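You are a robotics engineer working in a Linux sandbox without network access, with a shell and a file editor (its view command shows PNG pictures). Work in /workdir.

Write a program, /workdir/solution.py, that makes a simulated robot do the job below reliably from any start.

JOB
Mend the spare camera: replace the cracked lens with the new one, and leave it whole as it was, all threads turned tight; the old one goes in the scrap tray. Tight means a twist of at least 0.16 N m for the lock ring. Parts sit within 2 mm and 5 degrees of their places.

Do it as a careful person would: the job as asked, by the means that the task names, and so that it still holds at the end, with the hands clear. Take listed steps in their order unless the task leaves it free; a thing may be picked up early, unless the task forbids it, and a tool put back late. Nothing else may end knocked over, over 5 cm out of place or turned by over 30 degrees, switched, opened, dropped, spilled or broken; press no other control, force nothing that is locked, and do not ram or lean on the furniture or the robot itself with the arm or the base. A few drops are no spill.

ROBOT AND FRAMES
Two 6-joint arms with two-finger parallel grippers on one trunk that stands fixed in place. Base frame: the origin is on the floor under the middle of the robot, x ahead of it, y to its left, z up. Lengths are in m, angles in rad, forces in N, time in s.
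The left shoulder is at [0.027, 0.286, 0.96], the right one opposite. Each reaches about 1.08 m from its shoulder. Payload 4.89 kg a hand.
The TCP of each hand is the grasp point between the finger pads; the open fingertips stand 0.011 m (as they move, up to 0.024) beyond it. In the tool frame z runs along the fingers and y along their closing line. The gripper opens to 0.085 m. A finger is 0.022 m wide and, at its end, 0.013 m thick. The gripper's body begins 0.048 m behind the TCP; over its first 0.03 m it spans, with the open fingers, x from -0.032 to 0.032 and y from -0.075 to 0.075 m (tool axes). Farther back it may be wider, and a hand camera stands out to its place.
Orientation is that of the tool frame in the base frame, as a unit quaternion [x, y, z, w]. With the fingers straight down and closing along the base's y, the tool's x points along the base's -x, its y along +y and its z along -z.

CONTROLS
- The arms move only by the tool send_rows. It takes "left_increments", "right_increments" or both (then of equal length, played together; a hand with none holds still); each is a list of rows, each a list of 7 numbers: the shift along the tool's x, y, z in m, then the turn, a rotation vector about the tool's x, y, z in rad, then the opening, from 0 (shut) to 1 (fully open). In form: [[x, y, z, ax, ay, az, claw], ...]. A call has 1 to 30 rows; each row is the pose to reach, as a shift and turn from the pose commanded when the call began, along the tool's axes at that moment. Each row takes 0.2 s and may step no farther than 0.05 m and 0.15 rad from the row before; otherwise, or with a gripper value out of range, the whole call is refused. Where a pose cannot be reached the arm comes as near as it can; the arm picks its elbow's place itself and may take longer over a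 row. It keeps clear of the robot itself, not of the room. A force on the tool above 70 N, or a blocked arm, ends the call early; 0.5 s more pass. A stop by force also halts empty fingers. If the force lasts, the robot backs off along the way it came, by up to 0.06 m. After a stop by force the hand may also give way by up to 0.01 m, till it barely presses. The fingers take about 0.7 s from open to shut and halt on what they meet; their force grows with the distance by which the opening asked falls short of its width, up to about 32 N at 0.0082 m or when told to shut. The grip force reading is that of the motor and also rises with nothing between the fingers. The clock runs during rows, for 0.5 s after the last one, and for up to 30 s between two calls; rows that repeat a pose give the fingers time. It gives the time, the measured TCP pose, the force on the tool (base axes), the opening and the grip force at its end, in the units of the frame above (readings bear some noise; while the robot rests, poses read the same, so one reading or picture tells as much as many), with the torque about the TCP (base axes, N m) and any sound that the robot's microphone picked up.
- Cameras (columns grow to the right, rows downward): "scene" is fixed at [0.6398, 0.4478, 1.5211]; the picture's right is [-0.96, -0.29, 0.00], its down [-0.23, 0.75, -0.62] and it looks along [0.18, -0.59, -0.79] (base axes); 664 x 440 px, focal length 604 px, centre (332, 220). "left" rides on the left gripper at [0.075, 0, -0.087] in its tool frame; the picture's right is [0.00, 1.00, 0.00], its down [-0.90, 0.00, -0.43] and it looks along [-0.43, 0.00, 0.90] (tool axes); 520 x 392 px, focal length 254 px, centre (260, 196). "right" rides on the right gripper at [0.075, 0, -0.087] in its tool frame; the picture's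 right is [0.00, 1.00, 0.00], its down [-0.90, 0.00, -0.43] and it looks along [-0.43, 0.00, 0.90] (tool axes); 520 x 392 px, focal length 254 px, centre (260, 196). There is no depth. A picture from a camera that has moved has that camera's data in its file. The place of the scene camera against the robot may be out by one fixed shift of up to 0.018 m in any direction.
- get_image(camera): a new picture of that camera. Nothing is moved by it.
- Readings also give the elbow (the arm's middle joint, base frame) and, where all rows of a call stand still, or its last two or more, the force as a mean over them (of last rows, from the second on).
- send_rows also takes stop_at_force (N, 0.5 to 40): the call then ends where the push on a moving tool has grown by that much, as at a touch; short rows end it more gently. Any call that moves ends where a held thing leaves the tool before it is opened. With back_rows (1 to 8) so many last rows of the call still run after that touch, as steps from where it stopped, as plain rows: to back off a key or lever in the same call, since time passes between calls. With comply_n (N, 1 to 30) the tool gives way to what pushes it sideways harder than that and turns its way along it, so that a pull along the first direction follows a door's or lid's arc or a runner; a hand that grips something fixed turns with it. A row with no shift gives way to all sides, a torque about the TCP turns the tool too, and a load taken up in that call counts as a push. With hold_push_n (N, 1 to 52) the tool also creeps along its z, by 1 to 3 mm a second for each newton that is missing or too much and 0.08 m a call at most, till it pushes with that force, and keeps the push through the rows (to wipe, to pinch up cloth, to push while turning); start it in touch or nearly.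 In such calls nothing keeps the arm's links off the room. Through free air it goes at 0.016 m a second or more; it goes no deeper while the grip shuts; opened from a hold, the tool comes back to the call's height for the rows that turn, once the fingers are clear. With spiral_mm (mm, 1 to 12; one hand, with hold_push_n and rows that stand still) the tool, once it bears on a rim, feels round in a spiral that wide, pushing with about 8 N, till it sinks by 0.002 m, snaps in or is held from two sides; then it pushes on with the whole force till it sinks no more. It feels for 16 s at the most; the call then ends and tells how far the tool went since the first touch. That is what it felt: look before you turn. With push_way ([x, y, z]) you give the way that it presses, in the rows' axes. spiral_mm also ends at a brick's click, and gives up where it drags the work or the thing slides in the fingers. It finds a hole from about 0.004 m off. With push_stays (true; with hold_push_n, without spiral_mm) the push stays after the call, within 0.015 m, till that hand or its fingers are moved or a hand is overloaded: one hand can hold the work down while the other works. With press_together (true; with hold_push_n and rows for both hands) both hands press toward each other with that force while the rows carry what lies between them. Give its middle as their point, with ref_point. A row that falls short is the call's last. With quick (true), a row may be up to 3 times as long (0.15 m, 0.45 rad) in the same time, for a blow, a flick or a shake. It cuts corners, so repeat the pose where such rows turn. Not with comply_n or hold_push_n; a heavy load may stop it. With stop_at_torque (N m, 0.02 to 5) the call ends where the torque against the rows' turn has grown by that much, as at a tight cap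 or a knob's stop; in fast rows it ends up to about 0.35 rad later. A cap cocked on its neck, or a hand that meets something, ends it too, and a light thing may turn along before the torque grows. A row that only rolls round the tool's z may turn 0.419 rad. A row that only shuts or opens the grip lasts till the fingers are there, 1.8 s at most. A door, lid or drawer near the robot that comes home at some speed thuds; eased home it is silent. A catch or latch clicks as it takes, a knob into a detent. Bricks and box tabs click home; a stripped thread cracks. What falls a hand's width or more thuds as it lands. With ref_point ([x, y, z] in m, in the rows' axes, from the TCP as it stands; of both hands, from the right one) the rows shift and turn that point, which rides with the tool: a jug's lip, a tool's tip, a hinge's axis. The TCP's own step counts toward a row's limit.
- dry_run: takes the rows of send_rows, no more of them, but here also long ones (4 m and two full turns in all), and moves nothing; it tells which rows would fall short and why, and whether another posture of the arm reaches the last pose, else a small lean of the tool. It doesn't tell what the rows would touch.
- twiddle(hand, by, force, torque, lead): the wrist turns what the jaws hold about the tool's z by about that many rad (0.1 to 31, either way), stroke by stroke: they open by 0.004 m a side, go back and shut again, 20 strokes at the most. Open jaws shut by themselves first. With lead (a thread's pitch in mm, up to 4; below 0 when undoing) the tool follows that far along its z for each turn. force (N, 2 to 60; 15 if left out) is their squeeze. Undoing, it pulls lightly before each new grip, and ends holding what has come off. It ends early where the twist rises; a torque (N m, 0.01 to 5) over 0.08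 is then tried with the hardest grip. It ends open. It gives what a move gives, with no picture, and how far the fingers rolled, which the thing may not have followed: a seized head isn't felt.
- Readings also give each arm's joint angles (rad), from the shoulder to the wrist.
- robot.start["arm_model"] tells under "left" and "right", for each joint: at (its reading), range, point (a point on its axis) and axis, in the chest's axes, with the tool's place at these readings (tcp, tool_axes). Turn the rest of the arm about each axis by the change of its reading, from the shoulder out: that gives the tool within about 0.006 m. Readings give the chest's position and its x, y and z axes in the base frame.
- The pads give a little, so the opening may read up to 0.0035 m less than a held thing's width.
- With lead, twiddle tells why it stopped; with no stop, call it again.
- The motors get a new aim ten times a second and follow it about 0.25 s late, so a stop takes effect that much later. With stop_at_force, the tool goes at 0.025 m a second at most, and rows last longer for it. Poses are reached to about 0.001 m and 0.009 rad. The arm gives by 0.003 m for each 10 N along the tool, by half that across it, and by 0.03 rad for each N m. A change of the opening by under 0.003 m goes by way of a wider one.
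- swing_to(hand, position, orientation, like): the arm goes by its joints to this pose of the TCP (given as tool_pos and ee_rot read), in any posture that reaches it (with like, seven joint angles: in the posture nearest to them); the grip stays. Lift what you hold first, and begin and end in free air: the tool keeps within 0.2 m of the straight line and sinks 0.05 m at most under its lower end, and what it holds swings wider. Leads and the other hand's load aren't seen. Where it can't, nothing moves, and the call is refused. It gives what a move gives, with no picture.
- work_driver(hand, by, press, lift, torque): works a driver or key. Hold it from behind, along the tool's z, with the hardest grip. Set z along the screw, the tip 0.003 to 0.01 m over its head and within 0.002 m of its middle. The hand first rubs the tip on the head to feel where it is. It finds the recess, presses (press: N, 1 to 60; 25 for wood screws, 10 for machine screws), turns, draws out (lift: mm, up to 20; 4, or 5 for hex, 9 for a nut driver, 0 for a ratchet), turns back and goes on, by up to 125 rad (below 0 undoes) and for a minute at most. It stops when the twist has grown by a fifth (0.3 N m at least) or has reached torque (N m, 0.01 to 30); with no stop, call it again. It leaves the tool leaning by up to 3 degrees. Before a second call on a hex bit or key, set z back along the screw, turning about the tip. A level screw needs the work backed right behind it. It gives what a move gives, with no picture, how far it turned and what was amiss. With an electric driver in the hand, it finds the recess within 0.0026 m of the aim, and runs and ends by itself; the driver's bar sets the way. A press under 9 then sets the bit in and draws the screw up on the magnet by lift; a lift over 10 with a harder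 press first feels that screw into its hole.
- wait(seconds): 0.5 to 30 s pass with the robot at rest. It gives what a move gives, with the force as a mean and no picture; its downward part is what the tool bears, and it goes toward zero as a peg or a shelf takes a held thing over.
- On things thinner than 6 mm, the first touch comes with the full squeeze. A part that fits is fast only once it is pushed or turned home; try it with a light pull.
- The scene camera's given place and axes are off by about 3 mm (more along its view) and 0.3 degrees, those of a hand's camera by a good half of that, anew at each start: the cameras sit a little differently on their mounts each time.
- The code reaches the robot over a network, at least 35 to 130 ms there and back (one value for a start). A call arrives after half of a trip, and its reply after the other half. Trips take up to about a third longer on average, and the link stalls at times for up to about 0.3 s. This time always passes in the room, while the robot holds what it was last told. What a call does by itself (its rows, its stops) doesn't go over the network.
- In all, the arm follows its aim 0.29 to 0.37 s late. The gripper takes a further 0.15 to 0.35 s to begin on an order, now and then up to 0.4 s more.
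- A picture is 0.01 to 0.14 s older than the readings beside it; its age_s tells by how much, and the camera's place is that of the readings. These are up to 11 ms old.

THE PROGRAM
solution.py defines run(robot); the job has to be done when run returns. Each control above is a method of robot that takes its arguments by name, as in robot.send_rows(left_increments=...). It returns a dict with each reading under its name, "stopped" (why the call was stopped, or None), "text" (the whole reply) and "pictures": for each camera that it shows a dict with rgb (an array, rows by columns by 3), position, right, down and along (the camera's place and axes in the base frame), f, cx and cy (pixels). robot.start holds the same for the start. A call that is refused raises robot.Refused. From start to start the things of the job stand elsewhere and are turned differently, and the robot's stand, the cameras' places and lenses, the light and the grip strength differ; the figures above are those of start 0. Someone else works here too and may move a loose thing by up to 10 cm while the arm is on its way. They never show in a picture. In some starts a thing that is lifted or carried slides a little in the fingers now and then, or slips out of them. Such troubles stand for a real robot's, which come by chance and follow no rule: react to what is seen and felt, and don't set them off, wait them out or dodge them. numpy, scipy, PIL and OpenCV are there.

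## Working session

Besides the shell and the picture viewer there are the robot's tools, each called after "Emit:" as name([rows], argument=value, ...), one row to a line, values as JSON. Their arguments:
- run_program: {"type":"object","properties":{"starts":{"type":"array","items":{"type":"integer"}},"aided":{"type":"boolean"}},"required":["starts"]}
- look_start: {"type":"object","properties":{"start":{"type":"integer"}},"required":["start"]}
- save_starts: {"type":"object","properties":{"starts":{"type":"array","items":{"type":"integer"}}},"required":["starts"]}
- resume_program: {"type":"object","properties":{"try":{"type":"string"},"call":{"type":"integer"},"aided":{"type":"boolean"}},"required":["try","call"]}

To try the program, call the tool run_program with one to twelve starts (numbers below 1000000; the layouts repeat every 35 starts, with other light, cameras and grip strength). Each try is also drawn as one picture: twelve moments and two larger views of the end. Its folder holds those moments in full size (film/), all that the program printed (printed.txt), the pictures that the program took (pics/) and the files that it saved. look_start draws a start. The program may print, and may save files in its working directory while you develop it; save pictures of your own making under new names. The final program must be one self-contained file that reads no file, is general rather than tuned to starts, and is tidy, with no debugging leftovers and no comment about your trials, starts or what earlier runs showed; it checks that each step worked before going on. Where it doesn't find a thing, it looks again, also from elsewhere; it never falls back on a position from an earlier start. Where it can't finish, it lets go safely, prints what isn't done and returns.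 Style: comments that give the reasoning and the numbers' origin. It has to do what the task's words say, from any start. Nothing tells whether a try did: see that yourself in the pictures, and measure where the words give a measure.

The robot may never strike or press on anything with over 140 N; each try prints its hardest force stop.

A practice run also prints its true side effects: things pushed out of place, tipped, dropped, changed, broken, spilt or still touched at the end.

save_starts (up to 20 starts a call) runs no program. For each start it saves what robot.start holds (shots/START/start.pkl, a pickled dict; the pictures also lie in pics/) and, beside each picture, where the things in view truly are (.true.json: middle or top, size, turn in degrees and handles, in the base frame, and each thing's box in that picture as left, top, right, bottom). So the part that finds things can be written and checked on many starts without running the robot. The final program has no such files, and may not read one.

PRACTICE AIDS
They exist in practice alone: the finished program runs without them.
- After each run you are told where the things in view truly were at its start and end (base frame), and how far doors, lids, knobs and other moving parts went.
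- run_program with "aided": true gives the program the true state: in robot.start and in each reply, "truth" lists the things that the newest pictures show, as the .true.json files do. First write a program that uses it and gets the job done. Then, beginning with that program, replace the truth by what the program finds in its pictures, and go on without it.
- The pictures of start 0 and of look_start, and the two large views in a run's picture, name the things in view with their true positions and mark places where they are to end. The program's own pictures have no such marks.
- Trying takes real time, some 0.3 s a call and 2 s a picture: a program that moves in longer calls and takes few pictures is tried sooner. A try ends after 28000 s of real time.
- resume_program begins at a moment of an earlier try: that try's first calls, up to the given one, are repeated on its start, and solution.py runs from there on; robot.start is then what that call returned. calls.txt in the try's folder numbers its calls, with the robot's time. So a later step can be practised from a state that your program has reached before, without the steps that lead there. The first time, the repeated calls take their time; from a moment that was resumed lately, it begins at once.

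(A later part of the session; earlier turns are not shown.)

```bash
cd /workdir && cat dev/mk.sh && wc -l dev/p*.py && cat dev/p1_vision.py
```

```text
cd /workdir
if [ "$1" = final ]; then cat dev/p1_vision.py dev/p2_arm.py dev/p3_job.py | grep -v '# DEV$' > solution.py
else cat dev/p1_vision.py dev/p2_arm.py dev/p3_job.py dev/p9_log.py $1 > solution.py; fi
python3 -m py_compile solution.py
  587 dev/p1_vision.py
  200 dev/p2_arm.py
  744 dev/p3_job.py
   41 dev/p9_log.py
   34 dev/pert.py
   26 dev/pert2.py
   18 dev/pert3.py
   20 dev/pert4.py
   29 dev/pert5.py
   26 dev/pert6.py
 1725 total
"""Replace the cracked lens of the spare camera.

The camera is bolted to the desk, looking up. Its lens stands loose in the bore
of a threaded neck; the orange hood sits over the lens; the blue lock ring
passes over the hood and clamps the hood's flange to the neck. So: unscrew the
ring, set ring and hood aside, put the old lens in the tray, then seat the new
lens, the hood and the ring, and turn the ring tight.

All places come from pictures. Lengths are in m, angles in rad, forces in N.
"""
from dataclasses import dataclass, replace
from itertools import islice

import cv2
import numpy as np
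from scipy.ndimage import map_coordinates
from scipy.optimize import least_squares
from scipy.spatial.transform import Rotation

UP = np.array([0.0, 0.0, 1.0])


# --------------------------------------------------------------------------
# The parts
# --------------------------------------------------------------------------

@dataclass(frozen=True)
class Part:
    """A round part. Its place is its foot, the middle of its underside.

    Sizes are the parts' own, as measured in close pictures. The circles
    (radius, height over the foot) are the edges that bound its coloured area.
    """
    name: str
    colour: str
    height: float
    width: float    # across the place where the fingers hold it
    outer: tuple    # circles of its outline
    inner: tuple    # circles of the hole seen through it
    grip: float     # TCP over the foot when held
    entry: float    # foot over the desk where it first meets the camera
    seat: float     # foot over the desk where it comes to rest on the camera

    @property
    def diagonal(self):
        return np.hypot(self.width, self.height)

    def upturned(self):
        outer, inner = (tuple((radius, self.height - height) for radius, height in circles)
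                        for circles in (self.outer, self.inner))
        return replace(self, outer=outer, inner=inner)


# The fingertips reach 0.021 past the TCP at the ring's width and 0.024 at the
# lens's. The grips keep them 3 mm above the desk (ring), the flange (hood) or
# the neck (lens), and otherwise cover as much of the part as they can.
RING = Part("lock ring", "blue", 0.015, 0.0495,
            ((0.0243, 0.015), (0.0243, 0.0)), ((0.0177, 0.015), (0.0177, 0.0077), (0.0207, 0.0)),
            grip=0.0235, entry=0.073, seat=0.0457)
HOOD = Part("lens hood", "orange", 0.028, 0.035,
            ((0.0175, 0.028), (0.0198, 0.0)), ((0.0155, 0.028), (0.0105, 0.0172)),
            grip=0.030, entry=0.061, seat=0.045)
# Only the lens's chrome rim stands out from the dark desk.
OLD_LENS, NEW_LENS = (
    Part(name, "chrome", 0.028, 0.028,
         ((0.0137, 0.028), (0.0137, 0.0265)), ((0.0111, 0.028),),
         grip=0.0385, entry=0.045, seat=0.033)
    for name in ("cracked lens", "new lens"))

RING_HOME = 0.0412      # the ring's foot over the desk when it is screwed down
RING_LIP = 0.0077       # the underside of the ring's inner lip, over its foot
THREAD_PITCH = 1.5      # mm a turn
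BODY_TOP = 0.031        # the camera's housing, round the neck
TRAY_SIZE = (0.100, 0.075)
TRAY_RIM, TRAY_FLOOR = 0.022, 0.004

# On the whole camera the ring hides the hood's flange and the hood the ring's hole.
MOUNTED_HOOD = replace(HOOD, outer=((0.0175, 0.028), (0.0175, 0.0112)))
MOUNTED_RING = replace(RING, inner=(), seat=RING_HOME)
# Between the fingers the chrome mirrors the dark pads, and the rim looks narrower.
HELD_LENS = replace(NEW_LENS, outer=((0.0134, 0.028), (0.0134, 0.0265)), inner=((0.011, 0.028),))

# Hue range (degrees) and least saturation of the three plastics, wide enough
# for the cameras' colour casts. The lens's navy glass lies above 232 degrees.
COLOURS = {"orange": (12, 42, 0.5), "blue": (205, 232, 0.36), "red": (-15, 10, 0.55)}
# Where the light overexposes one channel, they pale toward yellow, cyan and pink.
PALED = {"orange": (12, 58, 0.36), "blue": (178, 232, 0.17), "red": (-15, 10, 0.32)}


# --------------------------------------------------------------------------
# Pictures
# --------------------------------------------------------------------------

def unit(vector):
    return vector / np.linalg.norm(vector, axis=-1, keepdims=True)


def apart(first, second):
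    """The level distance between points."""
    return np.linalg.norm((first - second)[..., :2], axis=-1)


def heading(yaw):
    return np.array([np.cos(yaw), np.sin(yaw), 0.0])


def square(size):
    return np.ones((size, size), np.uint8)


def sample(image, pixels):
    return map_coordinates(image, [pixels[..., 1], pixels[..., 0]], order=1, mode="nearest")


class View:
    """A picture with its camera. `mount` is the camera's shift and turn
    against its given place, in its own axes; rows from `clear_rows` on may
    show the fingers."""

    def __init__(self, picture, mount=np.zeros(6), clear_rows=None):
        self.rgb = np.asarray(picture["rgb"], np.float32)
        self.hsv = cv2.cvtColor(self.rgb / 255, cv2.COLOR_RGB2HSV)
        self.given_place = np.array(picture["position"], float)
        self.given_axes = np.array([picture[k] for k in ("right", "down", "along")], float)
        self.focal = picture["f"]
        self.centre = np.array([picture["cx"], picture["cy"]]) - 0.5
        self.size = np.array(self.rgb.shape[1::-1])
        self.clear_rows = clear_rows or self.size[1]
        self.set_mount(mount)

    def set_mount(self, mount):
        self.place = self.given_place + mount[:3] @ self.given_axes
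        self.axes = Rotation.from_rotvec(mount[3:]).as_matrix().T @ self.given_axes

    def project(self, points):
        local = (points - self.place) @ self.axes.T
        return self.focal * local[..., :2] / np.maximum(local[..., 2:], 1e-3) + self.centre

    def ray(self, pixels):
        flat = (np.asarray(pixels, float) - self.centre) / self.focal
        return unit(flat @ self.axes[:2] + self.axes[2])

    def on_plane(self, pixels, z):
        ray = self.ray(pixels)
        return self.place + ray * (z - self.place[2]) / np.minimum(ray[..., 2:], -1e-3)

    def shows(self, pixels, margin=0):
        return np.all((pixels >= margin) & (pixels <= self.size - 1 - margin), axis=-1)

    def mask(self, *colours):
        hue, saturation, value = np.moveaxis(self.hsv, 2, 0)
        hue = (hue + 60) % 360 - 60
        mask = np.zeros(hue.shape, bool)
        for colour in colours:
            for (low, high, least), darkest in ((COLOURS[colour], 0.12), (PALED[colour], 0.93)):
                mask |= (hue >= low) & (hue <= high) & (saturation > least) & (value > darkest)
        return mask.astype(np.uint8)

    def contrast(self, colour):
        """A picture that is high on the part and mixes linearly across its edge."""
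        if colour == "chrome":
            return self.rgb.mean(axis=2)
        warmth = self.rgb[..., 0] - self.rgb[..., 2]
        return warmth if colour == "orange" else -warmth

    def blobs(self, colour, least=20):
        """The pixels of each patch of that colour, the largest first."""
        mask = cv2.morphologyEx(self.mask(colour), cv2.MORPH_CLOSE, square(3))
        count, labels, stats, _ = cv2.connectedComponentsWithStats(mask)
        large = [i for i in range(1, count) if stats[i, cv2.CC_STAT_AREA] >= least]
        large.sort(key=lambda i: -stats[i, cv2.CC_STAT_AREA])
        return [np.argwhere(labels == i)[:, ::-1].astype(np.float32) for i in large[:12]]

    def from_above(self, image, grid):
        """The image laid over a grid of points, and which of them it shows."""
        pixels = self.project(grid).astype(np.float32)
        seen = self.shows(pixels, 2) & (pixels[..., 1] < self.clear_rows)
        return cv2.remap(image, pixels[..., 0], pixels[..., 1], cv2.INTER_LINEAR,
                         borderMode=cv2.BORDER_REPLICATE), seen


def level_grid(middle, z, reach, cell):
    steps = np.arange(-reach, reach + cell / 2, cell)
    x, y = np.meshgrid(middle[0] + steps, middle[1] + steps, indexing="ij")
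    return np.dstack([x, y, np.full_like(x, z)])


# --------------------------------------------------------------------------
# Fitting a round part to its edges
# --------------------------------------------------------------------------

ANGLES = np.linspace(0, 2 * np.pi, 72, endpoint=False)
CIRCLE = np.column_stack([np.cos(ANGLES), np.sin(ANGLES), np.zeros(len(ANGLES))])


@dataclass
class Pose:
    foot: np.ndarray
    axis: np.ndarray
    quality: float = 0.0    # share of the outline that lies on a matching edge

    def place(self, points):
        """Points given about the part's foot and axis, in the base frame."""
        side = unit(np.cross(self.axis, np.eye(3)[np.argmin(np.abs(self.axis))]))
        return self.foot + points @ np.array([side, np.cross(self.axis, side), self.axis])

    def moved(self, shift, turn=np.zeros(3)):
        return Pose(self.foot + shift, Rotation.from_rotvec(turn).apply(self.axis))

    @property
    def tilt(self):
        return np.arccos(np.clip(self.axis[2], -1, 1))


def outline(view, part, pose):
    """The points of the part's circles that bound it in this view (base frame),
    and their normals in the picture, pointing off the part."""
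    circles = [(radius, height, side) for side, group in ((1, part.outer), (-1, part.inner))
               for radius, height in group]
    points = np.array([pose.place(CIRCLE * r + UP * h) for r, h, _ in circles])
    pixels = view.project(points)
    along = np.roll(pixels, -1, axis=1) - np.roll(pixels, 1, axis=1)
    normals = unit(along[..., ::-1] * [1, -1] + 1e-9)
    bounds = np.zeros(points.shape[:2], bool)
    hull = cv2.convexHull(pixels[:len(part.outer)].reshape(-1, 2).astype(np.float32),
                          returnPoints=False)
    bounds.ravel()[hull.ravel()] = True
    for i, (_, _, side) in enumerate(circles):
        normals[i] *= side * np.sign(np.sum(normals[i] * (pixels[i] - pixels[i].mean(axis=0))))
        if side < 0:
            # The hole's border is where the sight line passes through all inner circles.
            bounds[i] = True
            rays = points[i] - view.place
            for radius, height in part.inner:
                middle = pose.foot + pose.axis * height
                depth = ((middle - view.place) @ pose.axis) / (rays @ pose.axis + 1e-12)
                off_axis = np.linalg.norm(view.place + rays * depth[:, None] - middle, axis=1)
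                bounds[i] &= off_axis < radius + 1e-6
    return points[bounds], normals[bounds]


def find_edges(view, part, pose, reach):
    """Where the picture shows the part's edge within `reach` pixels of its
    outline: model points, edge pixels, normals, and the outline's point count."""
    points, normals = outline(view, part, pose)
    pixels = view.project(points)
    steps = np.arange(-reach - 1, reach + 1.01, 0.25)
    profiles = sample(view.contrast(part.colour),
                      pixels[:, None] + steps[:, None] * normals[:, None])
    drop = profiles[:, :-8] - profiles[:, 8:]       # over two pixels
    peak = drop.argmax(axis=1)
    index = np.arange(drop.shape[1])
    weight = np.clip(drop - 0.6 * drop.max(axis=1, keepdims=True), 0, None)
    weight *= np.abs(index - peak[:, None]) <= 6
    edges = pixels + normals * (weight @ steps[4:-4] / (weight.sum(axis=1) + 1e-9))[:, None]
    # A step of 12 grey levels is well above the cameras' grain.
    good = (drop.max(axis=1) > 12) & (peak > 0) & (peak < index[-1]) & view.shows(edges, 2)
    if part.colour != "chrome":
        mask = view.mask(part.colour).astype(np.float32)
        good &= sample(mask, edges - 2 * normals) > 0.5
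    return points[good], edges[good], normals[good], len(points)


def misfit(view, points, edges, normals):
    return np.sum((view.project(points) - edges) * normals, axis=1)


def best_shift(view, part, pose, shifts):
    """The pose moved by the one of these shifts that lays its outline best on edges."""
    points, normals = outline(view, part, pose)
    pixels = view.project(points + shifts[:, None])
    image = view.contrast(part.colour)
    drop = sample(image, pixels - 1.5 * normals) - sample(image, pixels + 1.5 * normals)
    return pose.moved(shifts[np.clip(drop, -20, 40).sum(axis=1).argmax()])


def shifts_in_plane(first, second, reach, step=0.001):
    steps = np.arange(-reach, reach + step / 2, step)
    return (steps[:, None, None] * first + steps[:, None] * second).reshape(-1, 3)


def fit(view, part, guess, slack, frame=np.eye(3)):
    """The part's pose near a guess. `slack` is how far the guess may be out:
    three shifts and two tilts, along and about the rows of `frame`."""
    slack = np.asarray(slack, float)

    def pose_at(values):
        change = values * slack
        return guess.moved(change[:3] @ frame, change[3:] @ frame[:2])

    values = np.zeros(5)
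    for reach in (4, 2.5, 1.5):
        start = pose_at(values)
        points, edges, normals, total = find_edges(view, part, start, reach)
        if len(points) < 15:
            return Pose(guess.foot, guess.axis)

        def errors(trial, start=start, points=points, edges=edges, normals=normals):
            pose = pose_at(trial)
            turn = Rotation.from_rotvec(np.cross(start.axis, pose.axis))
            moved = pose.foot + turn.apply(points - start.foot)
            # Neighbouring edge points err together, so the guess counts for more
            # than their 0.3 pixel scatter alone would suggest.
            return np.concatenate([misfit(view, moved, edges, normals), 0.6 * trial])

        result = least_squares(errors, values, loss="soft_l1", f_scale=0.5, max_nfev=15)
        values = result.x
    pose = pose_at(values)
    pose.quality = np.sum(np.abs(result.fun[:-5]) < 1.0) / total
    return pose


def fit_standing(view, part, foot, reach, play):
    """The pose of a part that stands within `reach` of `foot`. `play` is the
    doubt about its height; what is not flat on its support may tilt as well."""
    guess = best_shift(view, part, Pose(foot, UP), shifts_in_plane(*np.eye(3)[:2], reach))
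    tilt = min(10 * play, 0.04)
    return fit(view, part, guess, (0.005, 0.005, play, tilt, tilt))


def calibrate(views, base):
    """The spare camera's base (its axis at desk height) and the hand camera's
    mounting error together, from views of the whole camera from several sides.

    A shift of the hand camera turns with the hand and the true place does not,
    which tells the two apart. The mount is good to about 2 mm and 3 mrad.
    """
    slack = np.array([0.01] * 3 + [0.002] * 3 + [0.003] * 3)
    values = np.zeros(9)
    for reach in (16, 12, 8, 5, 2.5, 1.5):
        start = values * slack
        found = []
        for view in views:
            view.set_mount(start[3:])
            for part in (MOUNTED_HOOD, MOUNTED_RING):
                pose = Pose(base + start[:3] + UP * part.seat, UP)
                found.append((view, *find_edges(view, part, pose, reach)))

        def errors(trial, start=start, found=found):
            change = trial * slack
            for view in views:
                view.set_mount(change[3:])
            return np.concatenate(
                [misfit(view, points + change[:3] - start[:3], edges, normals)
                 for view, points, edges, normals, _ in found] + [trial])

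        result = least_squares(errors, values, loss="soft_l1", f_scale=0.5, max_nfev=25)
        values = result.x
    quality = np.sum(np.abs(result.fun[:-9]) < 1.0) / sum(item[-1] for item in found)
    return base + values[:3] * slack[:3], values[3:] * slack[3:], quality


# --------------------------------------------------------------------------
# Finding things
# --------------------------------------------------------------------------

def sight_camera(view):
    """The ray to the spare camera's ring and hood, and their distance as told
    by their size, or None: an orange patch with a blue one of like size round it."""
    best, best_area = None, 0
    rings = view.blobs("blue", 15)
    for hood in view.blobs("orange", 25):
        middle, radius = cv2.minEnclosingCircle(hood)
        for ring in rings:
            ring_middle, ring_radius = cv2.minEnclosingCircle(ring)
            near = np.linalg.norm(np.subtract(middle, ring_middle)) < 1.4 * ring_radius
            both = np.vstack([hood, ring])
            if (near and 0.5 < radius / ring_radius < 1.3 and len(hood) > 1.3 * radius ** 2
                    and view.shows(both, 2).all() and len(both) > best_area):
                best, best_area = both, len(both)
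    if best is None:
        return None
    rays = view.ray(best)
    ray = unit(rays.mean(axis=0))
    level = np.cross(ray, UP)
    level = unit(level) if np.linalg.norm(level) > 0.05 else view.axes[0]
    return ray, RING.width / (np.ptp(rays @ level) + 0.5 / view.focal)


def rough_base(views):
    """The spare camera's base from whichever views show it, or None. A ray is
    good to about 1 % of the distance, a distance from size to about 8 %."""
    weights, pull = np.zeros((3, 3)), np.zeros(3)
    for view in views:
        sighting = sight_camera(view)
        if sighting:
            ray, distance = sighting
            along = np.outer(ray, ray)
            weight = ((np.eye(3) - along) / 0.01 ** 2 + along / 0.08 ** 2) / distance ** 2
            weights += weight
            pull += weight @ (view.place + ray * distance)
    if not weights.any():
        return None
    return np.linalg.solve(weights, pull) - UP * (RING_HOME + RING.height)


def coloured_spots(view, part, z):
    """Feet of the patches of the part's colour and size, if they stand at height z."""
    spots = []
    for blob in view.blobs(part.colour, 60):
        points = view.on_plane(blob, z + part.height / 2)[:, :2].astype(np.float32)
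        middle, radius = cv2.minEnclosingCircle(points)
        if 0.6 < 2 * radius / part.width < 1.9:
            spots.append(np.array([*middle, z]))
    return spots


def lens_spots(view, near, z, reach):
    """Feet of what may be a lens standing at height z: seen from straight above,
    a rim of its size that is brighter than both the glass and the surroundings."""
    grid = level_grid(near, z + NEW_LENS.height, reach + 0.02, 0.001)
    grey, seen = view.from_above(view.contrast("chrome"), grid)

    def at(radius, angle):
        shift = np.float32([[1, 0, radius * np.cos(angle)], [0, 1, radius * np.sin(angle)]])
        return cv2.warpAffine(grey, shift, grey.shape[::-1], borderMode=cv2.BORDER_REPLICATE)

    score = np.zeros_like(grey)
    for angle in ANGLES[::4]:
        rim = at(12.5, angle)       # mm, as the grid's cells
        beside = np.maximum(at(8, angle), at(17, angle))
        score += np.clip((rim - beside) / (rim + 20), -0.15, 0.3) / (0.3 * len(ANGLES[::4]))
    score = cv2.GaussianBlur(score, (0, 0), 1.0) * seen
    spots = []
    for _ in range(20):
        i, j = np.unravel_index(score.argmax(), score.shape)
        if score[i, j] < 0.3:
            break
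        rim = view.project(grid[i, j] + 0.0125 * CIRCLE)
        glass = view.project(grid[i, j] + np.vstack([0.004 * CIRCLE, 0.008 * CIRCLE]))
        blueness = view.contrast("blue") / (view.rgb[..., 2] + 20)
        navy = np.percentile(sample(blueness, glass), 75) - np.median(sample(blueness, rim))
        # A grey rim round a bluer glass: this rules out keys, screws and the plastics.
        if np.median(sample(view.hsv[..., 1], rim)) < 0.45 and navy > 0.08:
            spots.append(grid[i, j] - UP * NEW_LENS.height)
        cv2.circle(score, (int(j), int(i)), 20, 0, -1)
    return spots


def shows_glass(view, pose):
    """A lens's glass is under half as bright as its rim; its underside is plain metal."""
    glass, rim = (sample(view.contrast("chrome"), view.project(pose.place(CIRCLE * radius + UP * NEW_LENS.height)))
                  for radius in (0.009, 0.0125))
    return np.median(glass) < 0.7 * np.median(rim)


def is_cracked(view, pose):
    """Cracks are thin bright lines from the glass's middle outward; a lamp's
    glint is one spot. So count the peaks along two circles on the glass."""
    counts = []
    for radius in (0.005, 0.0075):
        pixels = view.project(pose.place(CIRCLE * radius + UP * (NEW_LENS.height - 0.0005)))
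        grey = sample(view.contrast("chrome"), pixels)
        bright = grey - np.maximum(np.roll(grey, 4), np.roll(grey, -4)) > 15
        counts.append(np.sum(bright & ~np.roll(bright, 1)))
    return min(counts) >= 3


def fallen_pixels(view, earlier, part, z):
    """The pixel at the middle of each patch that may be the part, however it lies
    about height z. A lens has no colour to go by, but it is brighter than what an
    `earlier` view from the same place shows there."""
    grid = level_grid(view.on_plane(view.centre, z), z, 0.40, 0.002)
    if part.colour == "chrome":
        now, seen = view.from_above(view.contrast("chrome"), grid)
        then, _ = earlier.from_above(earlier.contrast("chrome"), grid)
        plastic = view.from_above(view.mask(*COLOURS), grid)[0]
        plastic |= earlier.from_above(earlier.mask("orange", "blue"), grid)[0]
        # The views agree to a cell or two; 25 grey levels are more than a shadow makes.
        mask = np.uint8(now - cv2.dilate(then, square(3)) > 25) * (1 - cv2.dilate(plastic, square(3)))
    else:
        mask, seen = view.from_above(view.mask(part.colour), grid)
    mask = cv2.morphologyEx(cv2.morphologyEx(mask, cv2.MORPH_OPEN, square(2)), cv2.MORPH_CLOSE, square(5))
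    count, labels = cv2.connectedComponents(mask)
    pixels = []
    for label in range(1, count):
        patch = labels == label
        points = grid[patch][:, :2].astype(np.float32)
        middle, radius = cv2.minEnclosingCircle(points)
        # A patch that touches the picture's border may be any size.
        if (0.5 < 2 * radius / part.diagonal < 1.4 and len(points) > 45
                and seen[cv2.dilate(np.uint8(patch), square(3)) > 0].all()):
            pixels.append(view.project(np.array([*middle, z])))
    return pixels


def resting_pose(view, part, near):
    """From straight above bare desk: the point under the part's middle, and where
    its top points if it lies on its side. None for what does not apply."""
    grid = level_grid(near, near[2] + 0.02, 0.06, 0.001)
    image, seen = view.from_above(view.contrast(part.colour), grid)
    image = cv2.morphologyEx(image, cv2.MORPH_TOPHAT, square(55)) * seen    # less the desk's glare
    # Closing bridges the lens's black band.
    bright = cv2.morphologyEx(np.uint8(image > 0.35 * np.percentile(image, 98)), cv2.MORPH_CLOSE, square(9))
    _, labels = cv2.connectedComponents(bright)
    close = (bright > 0) & (apart(grid, near) < 0.03)
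    if close.sum() < 100:
        return None, None
    patch = labels == np.bincount(labels[close]).argmax()
    points = np.float32((grid[patch] - near)[:, :2] * 1000)     # mm
    middle, sides, degrees = cv2.minAreaRect(points)
    middle = near + np.append(middle, 0) / 1000
    # A disc fills 79 % of its box, a cylinder on its side 90 % or more.
    if cv2.contourArea(cv2.convexHull(points)) < 0.855 * np.prod(sides):
        return middle, None
    ways = np.array([heading(np.radians(degrees + 90 * i)) for i in range(4)])
    along = ways[:, :2] @ points.T
    if part.colour == "chrome":
        # The band lies from 3.5 to 8.5 mm under the top, between rim and barrel.
        slices = np.abs(along.max(axis=1)[:, None] - along - np.array([2, 6, 12])[:, None, None]) < 1.5
        rim, band, barrel = slices @ image[patch] / (slices.sum(axis=2) + 1e-9)
        return middle, ways[np.argmax(np.minimum(rim, barrel) / (band + 1))]
    # The hood is widest at its foot. The ring's two faces look alike from here.
    widths = [np.ptp(along[i - 1][along[i] < along[i].min() + 5]) for i in range(4)]
    return middle, ways[np.argmax(widths)]


@dataclass
class Tray:
    middle: np.ndarray      # at desk height
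    bearing: float          # of its long side

    def contains(self, points, margin=0.0):
        local = Rotation.from_euler("z", -self.bearing).apply(np.reshape(points - self.middle, (-1, 3)))
        inside = np.all(np.abs(local[:, :2]) < np.array(TRAY_SIZE) / 2 - margin, axis=1)
        return inside.reshape(np.shape(points)[:-1])

    def holds_lens(self, view):
        """However it lies, a lens hides about 500 mm2 of the red; half of that counts.
        Even under glare the tray is half as bright again in red as in the other colours."""
        grid = level_grid(self.middle, self.middle[2] + 0.8 * TRAY_RIM, 0.065, 0.001)
        rgb, seen = view.from_above(view.rgb, grid)
        hidden = seen & self.contains(grid, 0.007) & (rgb[..., 0] < 1.35 * rgb[..., 1:].max(axis=2))
        return cv2.morphologyEx(np.uint8(hidden), cv2.MORPH_OPEN, square(7)).sum() > 250


def sight_tray(view, desk):
    """The scrap tray, a red rectangle of its size, or None."""
    for blob in view.blobs("red", 150):
        # Seen at a slant, the walls widen its outline evenly about half their height.
        points = view.on_plane(blob, desk + 0.6 * TRAY_RIM)[:, :2].astype(np.float32)
        ray = view.ray(blob.mean(axis=0))
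        widening = TRAY_RIM * np.linalg.norm(ray[:2]) / max(-ray[2], 0.2)
        corners = cv2.boxPoints(cv2.minAreaRect(points))
        sides = sorted((corners[1] - corners[0], corners[2] - corners[1]),
                       key=lambda side: -np.linalg.norm(side))
        error = np.linalg.norm(sides, axis=1) - TRAY_SIZE
        if np.all((error > -0.012) & (error < 0.014 + widening)):
            return Tray(np.append(corners.mean(axis=0), desk), np.arctan2(sides[0][1], sides[0][0]))
    return None


class DeskMap:
    """How far each point of the desk is from anything that is not bare desk.

    Bare desk is smooth and colourless, though glare and shadow change its
    brightness, and it is one stretch, which ends at the desk's edge.
    """
    CELL = 0.002

    def __init__(self, views, middle, reach, ignore=None):
        self.grid = level_grid(middle, middle[2], reach, self.CELL)
        bare = np.zeros(self.grid.shape[:2], bool)
        for view in views:
            smooth = cv2.GaussianBlur(view.rgb, (0, 0), 1.2)
            grey = np.log(smooth.mean(axis=2) + 25)
            slope = np.hypot(cv2.Sobel(grey, cv2.CV_32F, 1, 0), cv2.Sobel(grey, cv2.CV_32F, 0, 1)) / 8
            tint = (smooth.max(axis=2) - smooth.min(axis=2)) / (smooth.max(axis=2) + 25)
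            busy = ((slope > 0.022) | (tint > 0.3)).astype(np.uint8)
            if ignore is not None:
                hull = cv2.convexHull(view.project(ignore).astype(np.int32))
                cv2.fillConvexPoly(busy, hull, 0)
                cv2.polylines(busy, [hull], True, 0, 9)
            busy, seen = view.from_above(busy.astype(np.float32), self.grid)
            count, labels = cv2.connectedComponents((seen & (busy < 0.3)).astype(np.uint8),
                                                    connectivity=4)
            # The desk is the largest smooth stretch close to the middle.
            close = np.linalg.norm(self.grid - middle, axis=2) < 0.11
            areas = np.bincount(labels[close], minlength=count)[1:]
            if areas.any():
                bare |= labels == 1 + areas.argmax()
        bare[[0, -1], :] = bare[:, [0, -1]] = False
        self.room = cv2.distanceTransform(bare.astype(np.uint8), cv2.DIST_L2, 5) * self.CELL

    def room_at(self, points):
        cells = (points[..., :2] - self.grid[0, 0, :2]) / self.CELL
        return sample(self.room, cells[..., ::-1])
```

```bash
cd /workdir && cat dev/p2_arm.py && cat dev/p9_log.py && cat dev/sum.sh
```

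```text
# --------------------------------------------------------------------------
# Moving an arm
# --------------------------------------------------------------------------

class Unfinished(Exception):
    """The job cannot go on; the text says why."""


class Dropped(Exception):
    """The part is no longer between the fingers."""


FULL_OPENING = 0.085
# Shift per 0.2 s row. The arm's error grows with its speed: about 2 mm after
# FAST rows, 0.5 mm after SLOW ones.
FAST, CARRY, BRISK, SLOW = 0.04, 0.02, 0.005, 0.002
TURN_STEP = 0.13            # the limit is 0.15 rad a row
TOUCH = 3.0                 # N; the force readings scatter by 0.5
# From the robot's arm model: upper arm plus forearm, the wrist's sideways and
# forward offsets, and the wrist's centre to the TCP.
ARM_LENGTH, WRIST_SIDEWAYS, WRIST_FORWARD, HAND_LENGTH = 0.817, 0.127, 0.100, 0.242
HAND_CAMERA = np.array([0.075, 0.0, -0.087])
FINGER_ROW = 228            # open fingers show below this row of a hand picture
VANTAGE_ROW = 125           # what lies 0.17 rad off the tool's axis shows in this row


def tool_turn(yaw, lean):
    """Fingers down, then leaned away from the hand camera about their closing
    line, then turned about the vertical. Flat pads hold an upright cylinder at
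    any such lean, and a lean outward lengthens the reach."""
    return Rotation.from_euler("ZY", [yaw, np.pi - lean])


class Arm:
    """One arm. Rows count from the commanded pose, so that pose is tracked here."""

    def __init__(self, robot, hand):
        self.robot, self.hand = robot, hand
        self.side = 1 if hand == "left" else -1
        self.shoulder = (np.array(robot.start["arm_model"][hand]["point"][0])
                         + robot.start["chest position"])
        self.mount = np.zeros(6)
        self.held, self.least_width = None, 0.0
        self.standing_by = False
        self.reply = robot.start
        self.opening = min(self.read("width"), FULL_OPENING)
        self.take_measured_pose()

    def read(self, name):
        return self.reply[f"{self.hand}_{name}"]

    @property
    def tcp(self):
        return np.array(self.read("tool_pos"))

    @property
    def turn(self):
        return Rotation.from_quat(self.read("ee_rot"))

    @property
    def pose(self):
        """The commanded x, y, z, yaw and lean."""
        return np.array([*self.aim, self.yaw, self.lean])

    def note_command(self, pose):
        self.aim, (self.yaw, self.lean) = pose[:3], pose[3:]
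        self.aim_turn = tool_turn(self.yaw, self.lean)

    def take_measured_pose(self):
        self.aim, self.aim_turn, self.readings = self.tcp, self.turn, 1
        _, closing, fingers = self.turn.as_matrix().T
        yaw = np.arctan2(-closing[0], closing[1])
        # The joints tell which way round the wrist is wound.
        joints = self.read("joint angles")
        wound = self.side * (joints[-1] - joints[0])
        self.yaw = yaw + 2 * np.pi * np.round((wound - yaw) / (2 * np.pi))
        self.lean = np.arctan2(fingers[:2] @ heading(yaw)[:2], -fingers[2])

    def bearing(self, point):
        """The direction of the arm's plane when its wrist is over that point."""
        dx, dy = (point - self.shoulder)[:2]
        return np.arctan2(dy, dx) + self.side * np.arcsin(min(1, WRIST_SIDEWAYS / np.hypot(dx, dy)))

    def spare_reach(self, tcp, yaw=0.0, lean=0.0):
        """How far the arm is from being stretched straight at this pose."""
        fingers = np.sin(lean) * heading(yaw) - np.cos(lean) * UP
        wrist = tcp - HAND_LENGTH * fingers
        outward = heading(self.bearing(wrist))
        offset = wrist - self.shoulder
        link = unit(np.array([-fingers[2], fingers @ outward]))
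        return ARM_LENGTH - np.linalg.norm([offset @ outward, offset[2]] - WRIST_FORWARD * link)

    def send(self, poses, **options):
        back = self.aim_turn.inv()
        rows = [[*back.apply(pose[:3] - self.aim), *(back * tool_turn(*pose[3:])).as_rotvec(),
                 self.opening / FULL_OPENING] for pose in poses]
        if "hold_push_n" in options:
            options["push_way"] = back.apply(-UP).tolist()
        self.reply = self.robot.send_rows(**{f"{self.hand}_increments": np.array(rows).tolist()},
                                          **options)
        stopped = self.reply["stopped"] or ""
        way = poses[-1] - self.pose
        if "row's line" in stopped and np.linalg.norm(way[:3]) > 0.001:
            self.note_command(self.pose + way * ((self.tcp - self.aim) @ way[:3]) / (way[:3] @ way[:3]))
        elif stopped or np.linalg.norm((self.tcp - poses[-1][:3])[:2]) > 0.006:
            self.take_measured_pose()
        else:
            self.note_command(poses[-1])
        if self.held and (self.read("width") < self.least_width or "left the tool" in stopped):
            self.held = None
            self.take_measured_pose()
            raise Dropped
        return not stopped

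    def go(self, tcp, yaw=None, lean=None, step=FAST, guard=None, rest=0):
        """Move in a straight line. With `guard` (N) stop at a touch; `rest` rows
        let the arm come to rest for a picture. True if it got there."""
        begin = self.pose
        end = np.array([*tcp, self.yaw if yaw is None else yaw, self.lean if lean is None else lean])
        count = int(np.ceil(max(np.linalg.norm((end - begin)[:3]) / step,
                                np.linalg.norm((end - begin)[3:]) / TURN_STEP, 1)))
        path = [*np.linspace(begin, end, count + 1)[1:]] + [end] * rest
        # At most 20 rows a call, so that no row turns by more than half a circle.
        for first in range(0, len(path), 20):
            poses = path[first:first + 20]
            if not self.send(poses, **({"stop_at_force": guard} if guard else {})):
                return False
            if np.linalg.norm(self.tcp - poses[-1][:3]) > 0.006:
                self.take_measured_pose()
                return False
        if step <= BRISK:
            # After slow rows the readings scatter round the true commanded pose.
            # Their running mean works off the error that stops leave in the tracked one.
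            self.readings = min(self.readings + 1, 8)
            self.aim = self.aim + (self.tcp - self.aim) / self.readings
        return True

    def go_to_height(self, z, **options):
        return self.go([*self.aim[:2], z], **options)

    def set_fingers(self, opening):
        self.opening = min(opening, FULL_OPENING)
        self.send([self.pose] * 2)

    def hold(self, part, width):
        """The opening may read 3.5 mm under a held thing's width; 6 mm under, it is gone."""
        self.held, self.opening, self.least_width = part, 0.0, width - 0.006

    def grasp(self, part, any_way=False):
        """Shut the fingers, and open them again unless what they hold is as wide as the part."""
        opening = self.opening
        self.set_fingers(0.0)
        least, most = part.width, part.width
        if any_way:
            least, most = min(part.width, part.height), part.diagonal
        if least - 0.004 < self.read("width") < most + 0.004:
            self.hold(part, least)
        else:
            self.set_fingers(opening)
        return self.held is not None

    def release(self, gap=0.007):
        self.held = None
        self.set_fingers(self.read("width") + 2 * gap)

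    def feel_in(self):
        """Press straight down and circle till the held part finds its fit."""
        self.send([self.pose] * 3, hold_push_n=8, spiral_mm=3)
        self.take_measured_pose()

    def slide(self, tcp, lean):
        """Move sideways while bearing down lightly; the height follows what is below."""
        end = np.array([*tcp, self.yaw, lean])
        self.send(np.linspace(self.pose, end, 9)[1:], hold_push_n=TOUCH)
        self.aim = np.append(self.aim[:2], self.tcp[2])

    def twiddle(self, by, torque):
        """Turn the ring, following its thread. How far it went, and why it stopped."""
        self.reply = self.robot.twiddle(hand=self.hand, by=by, force=30, torque=torque,
                                        lead=float(np.sign(by) * THREAD_PITCH))
        self.take_measured_pose()
        self.opening = min(self.read("width"), FULL_OPENING)
        return abs(float(self.reply.get("fingers rolled", 0))), self.reply["stopped"] or ""

    def look(self):
        picture = self.robot.get_image(camera=self.hand)["pictures"][self.hand]
        return View(picture, self.mount, FINGER_ROW)

    def vantage(self, point, distance):
        """A pose (tcp, yaw, lean) whose picture shows the point from that far,
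        well above the fingers."""
        sight = np.array([-np.sin(0.17), 0.0, np.cos(0.17)])
        for lean in np.arange(0, 1.0, 0.05):
            yaw = self.bearing(point) if lean else 0.0
            tcp = point - tool_turn(yaw, lean).apply(HAND_CAMERA + distance * sight)
            if self.spare_reach(tcp, yaw, lean) > 0.012:
                break
        return tcp, yaw, lean


import builtins as _b, traceback as _tb
_run = run
_logf = None
def print(*a):
    global _logf
    if _logf is None: _logf = open('log.txt', 'w')
    line = ' '.join(str(x) for x in a)
    _logf.write(line + '\n'); _logf.flush()
    if not line.startswith(('#', '  ', 'Done', 'The camera')): _b.print(line[:400])
class _Log:
    def __init__(s, r):
        s.r=r; s.start=r.start; s.Refused=r.Refused; s.n=0; s.last=r.start; s.h='right'; s.prev={}
    def __getattr__(s, name):
        def call(**kw):
            rep=getattr(s.r,name)(**kw); s.n+=1
            if name=='get_image':
                out=[]
                for x in rep.get('truth') or []:
                    if 'centre' in x and x['name'] in ('new lens','cracked lens','lens hood','lock ring','scrap tray'):
                        k={'new lens':'N','cracked lens':'C','lens hood':'H','lock ring':'R','scrap tray':'T'}[x['name']]
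                        v=(tuple(x['centre']),x['tilt'])
                        rel=np.array(x['centre'])-s.last[s.h+'_tool_pos']
                        if s.prev.get(k)!=v: out.append('%s%s t%s y%s'%(k,x['centre'],x['tilt'],x['yaw'])+(' rel%s'%np.round(rel*1e3,1).tolist() if np.linalg.norm(rel)<0.05 else ''))
                        s.prev[k]=v
                print('#%d pic %s'%(s.n,kw['camera'][0]),' '.join(out).replace(', ',','))
                return rep
            if name=='dry_run': return rep
            h=s.h=kw.get('hand') or ('left' if 'left_increments' in kw else 'right' if 'right_increments' in kw else s.h)
            s.last=rep
            short={'stop_at_force':'sf','hold_push_n':'push','spiral_mm':'sp'}
            opt=' '.join('%s%s'%(short.get(k,k),v) for k,v in kw.items() if not k.endswith('increments') and k not in('hand','push_way','lead','force'))
            ex=[l for l in rep['text'].split('\n') if not l.startswith(('left_','right_','clock','chest','right joints','left joints'))]
            ex=' | '.join(ex).replace("the force on the tool changed by as much as was asked; the commanded pose now lies on the row's line, as far along as the tool got",'TOUCH')
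            ex=ex.replace("it sank and bears again, or is held from two sides; the commanded pose is now the measured one",'SANK').replace('tool went since the first touch','went').replace('stopped in ','').replace(' (right hand)','').replace(' (left hand)','')
            print('#%d %s %s t%.0f %s F%.0f,%.0f,%.0f w%.1f %s %s'%(s.n,name[:2],h[0],rep['clock'],','.join('%.1f'%(v*1e3) for v in rep[h+'_tool_pos']),*rep[h+'_ft_force'],rep[h+'_width']*1e3,opt,ex))
            return rep
        return call
def run(robot):
    _run(_Log(robot))
# one line a try: calibration, counts of retries
for f in /workdir/runs/$1_start*/log.txt; do
 echo "$(basename $(dirname $f)) z$(grep -o 'camera at .*fit [0-9.]*' $f | sed 's/camera at \[ *//; s/ arm, fit//' | awk '{print $3,$4,$5,$6}' | tr -d '],') held$(grep -c '^  held' $f) poses$(grep -c '^  poses' $f) lips$(grep -c '^  lip' $f) sp$(grep -c 'sp3' $f) oncam:$(grep '^  on camera' $f | sed 's/.*\[//; s/\]//' | awk '{printf "%s/%s ",$3,$5}')"
done
```

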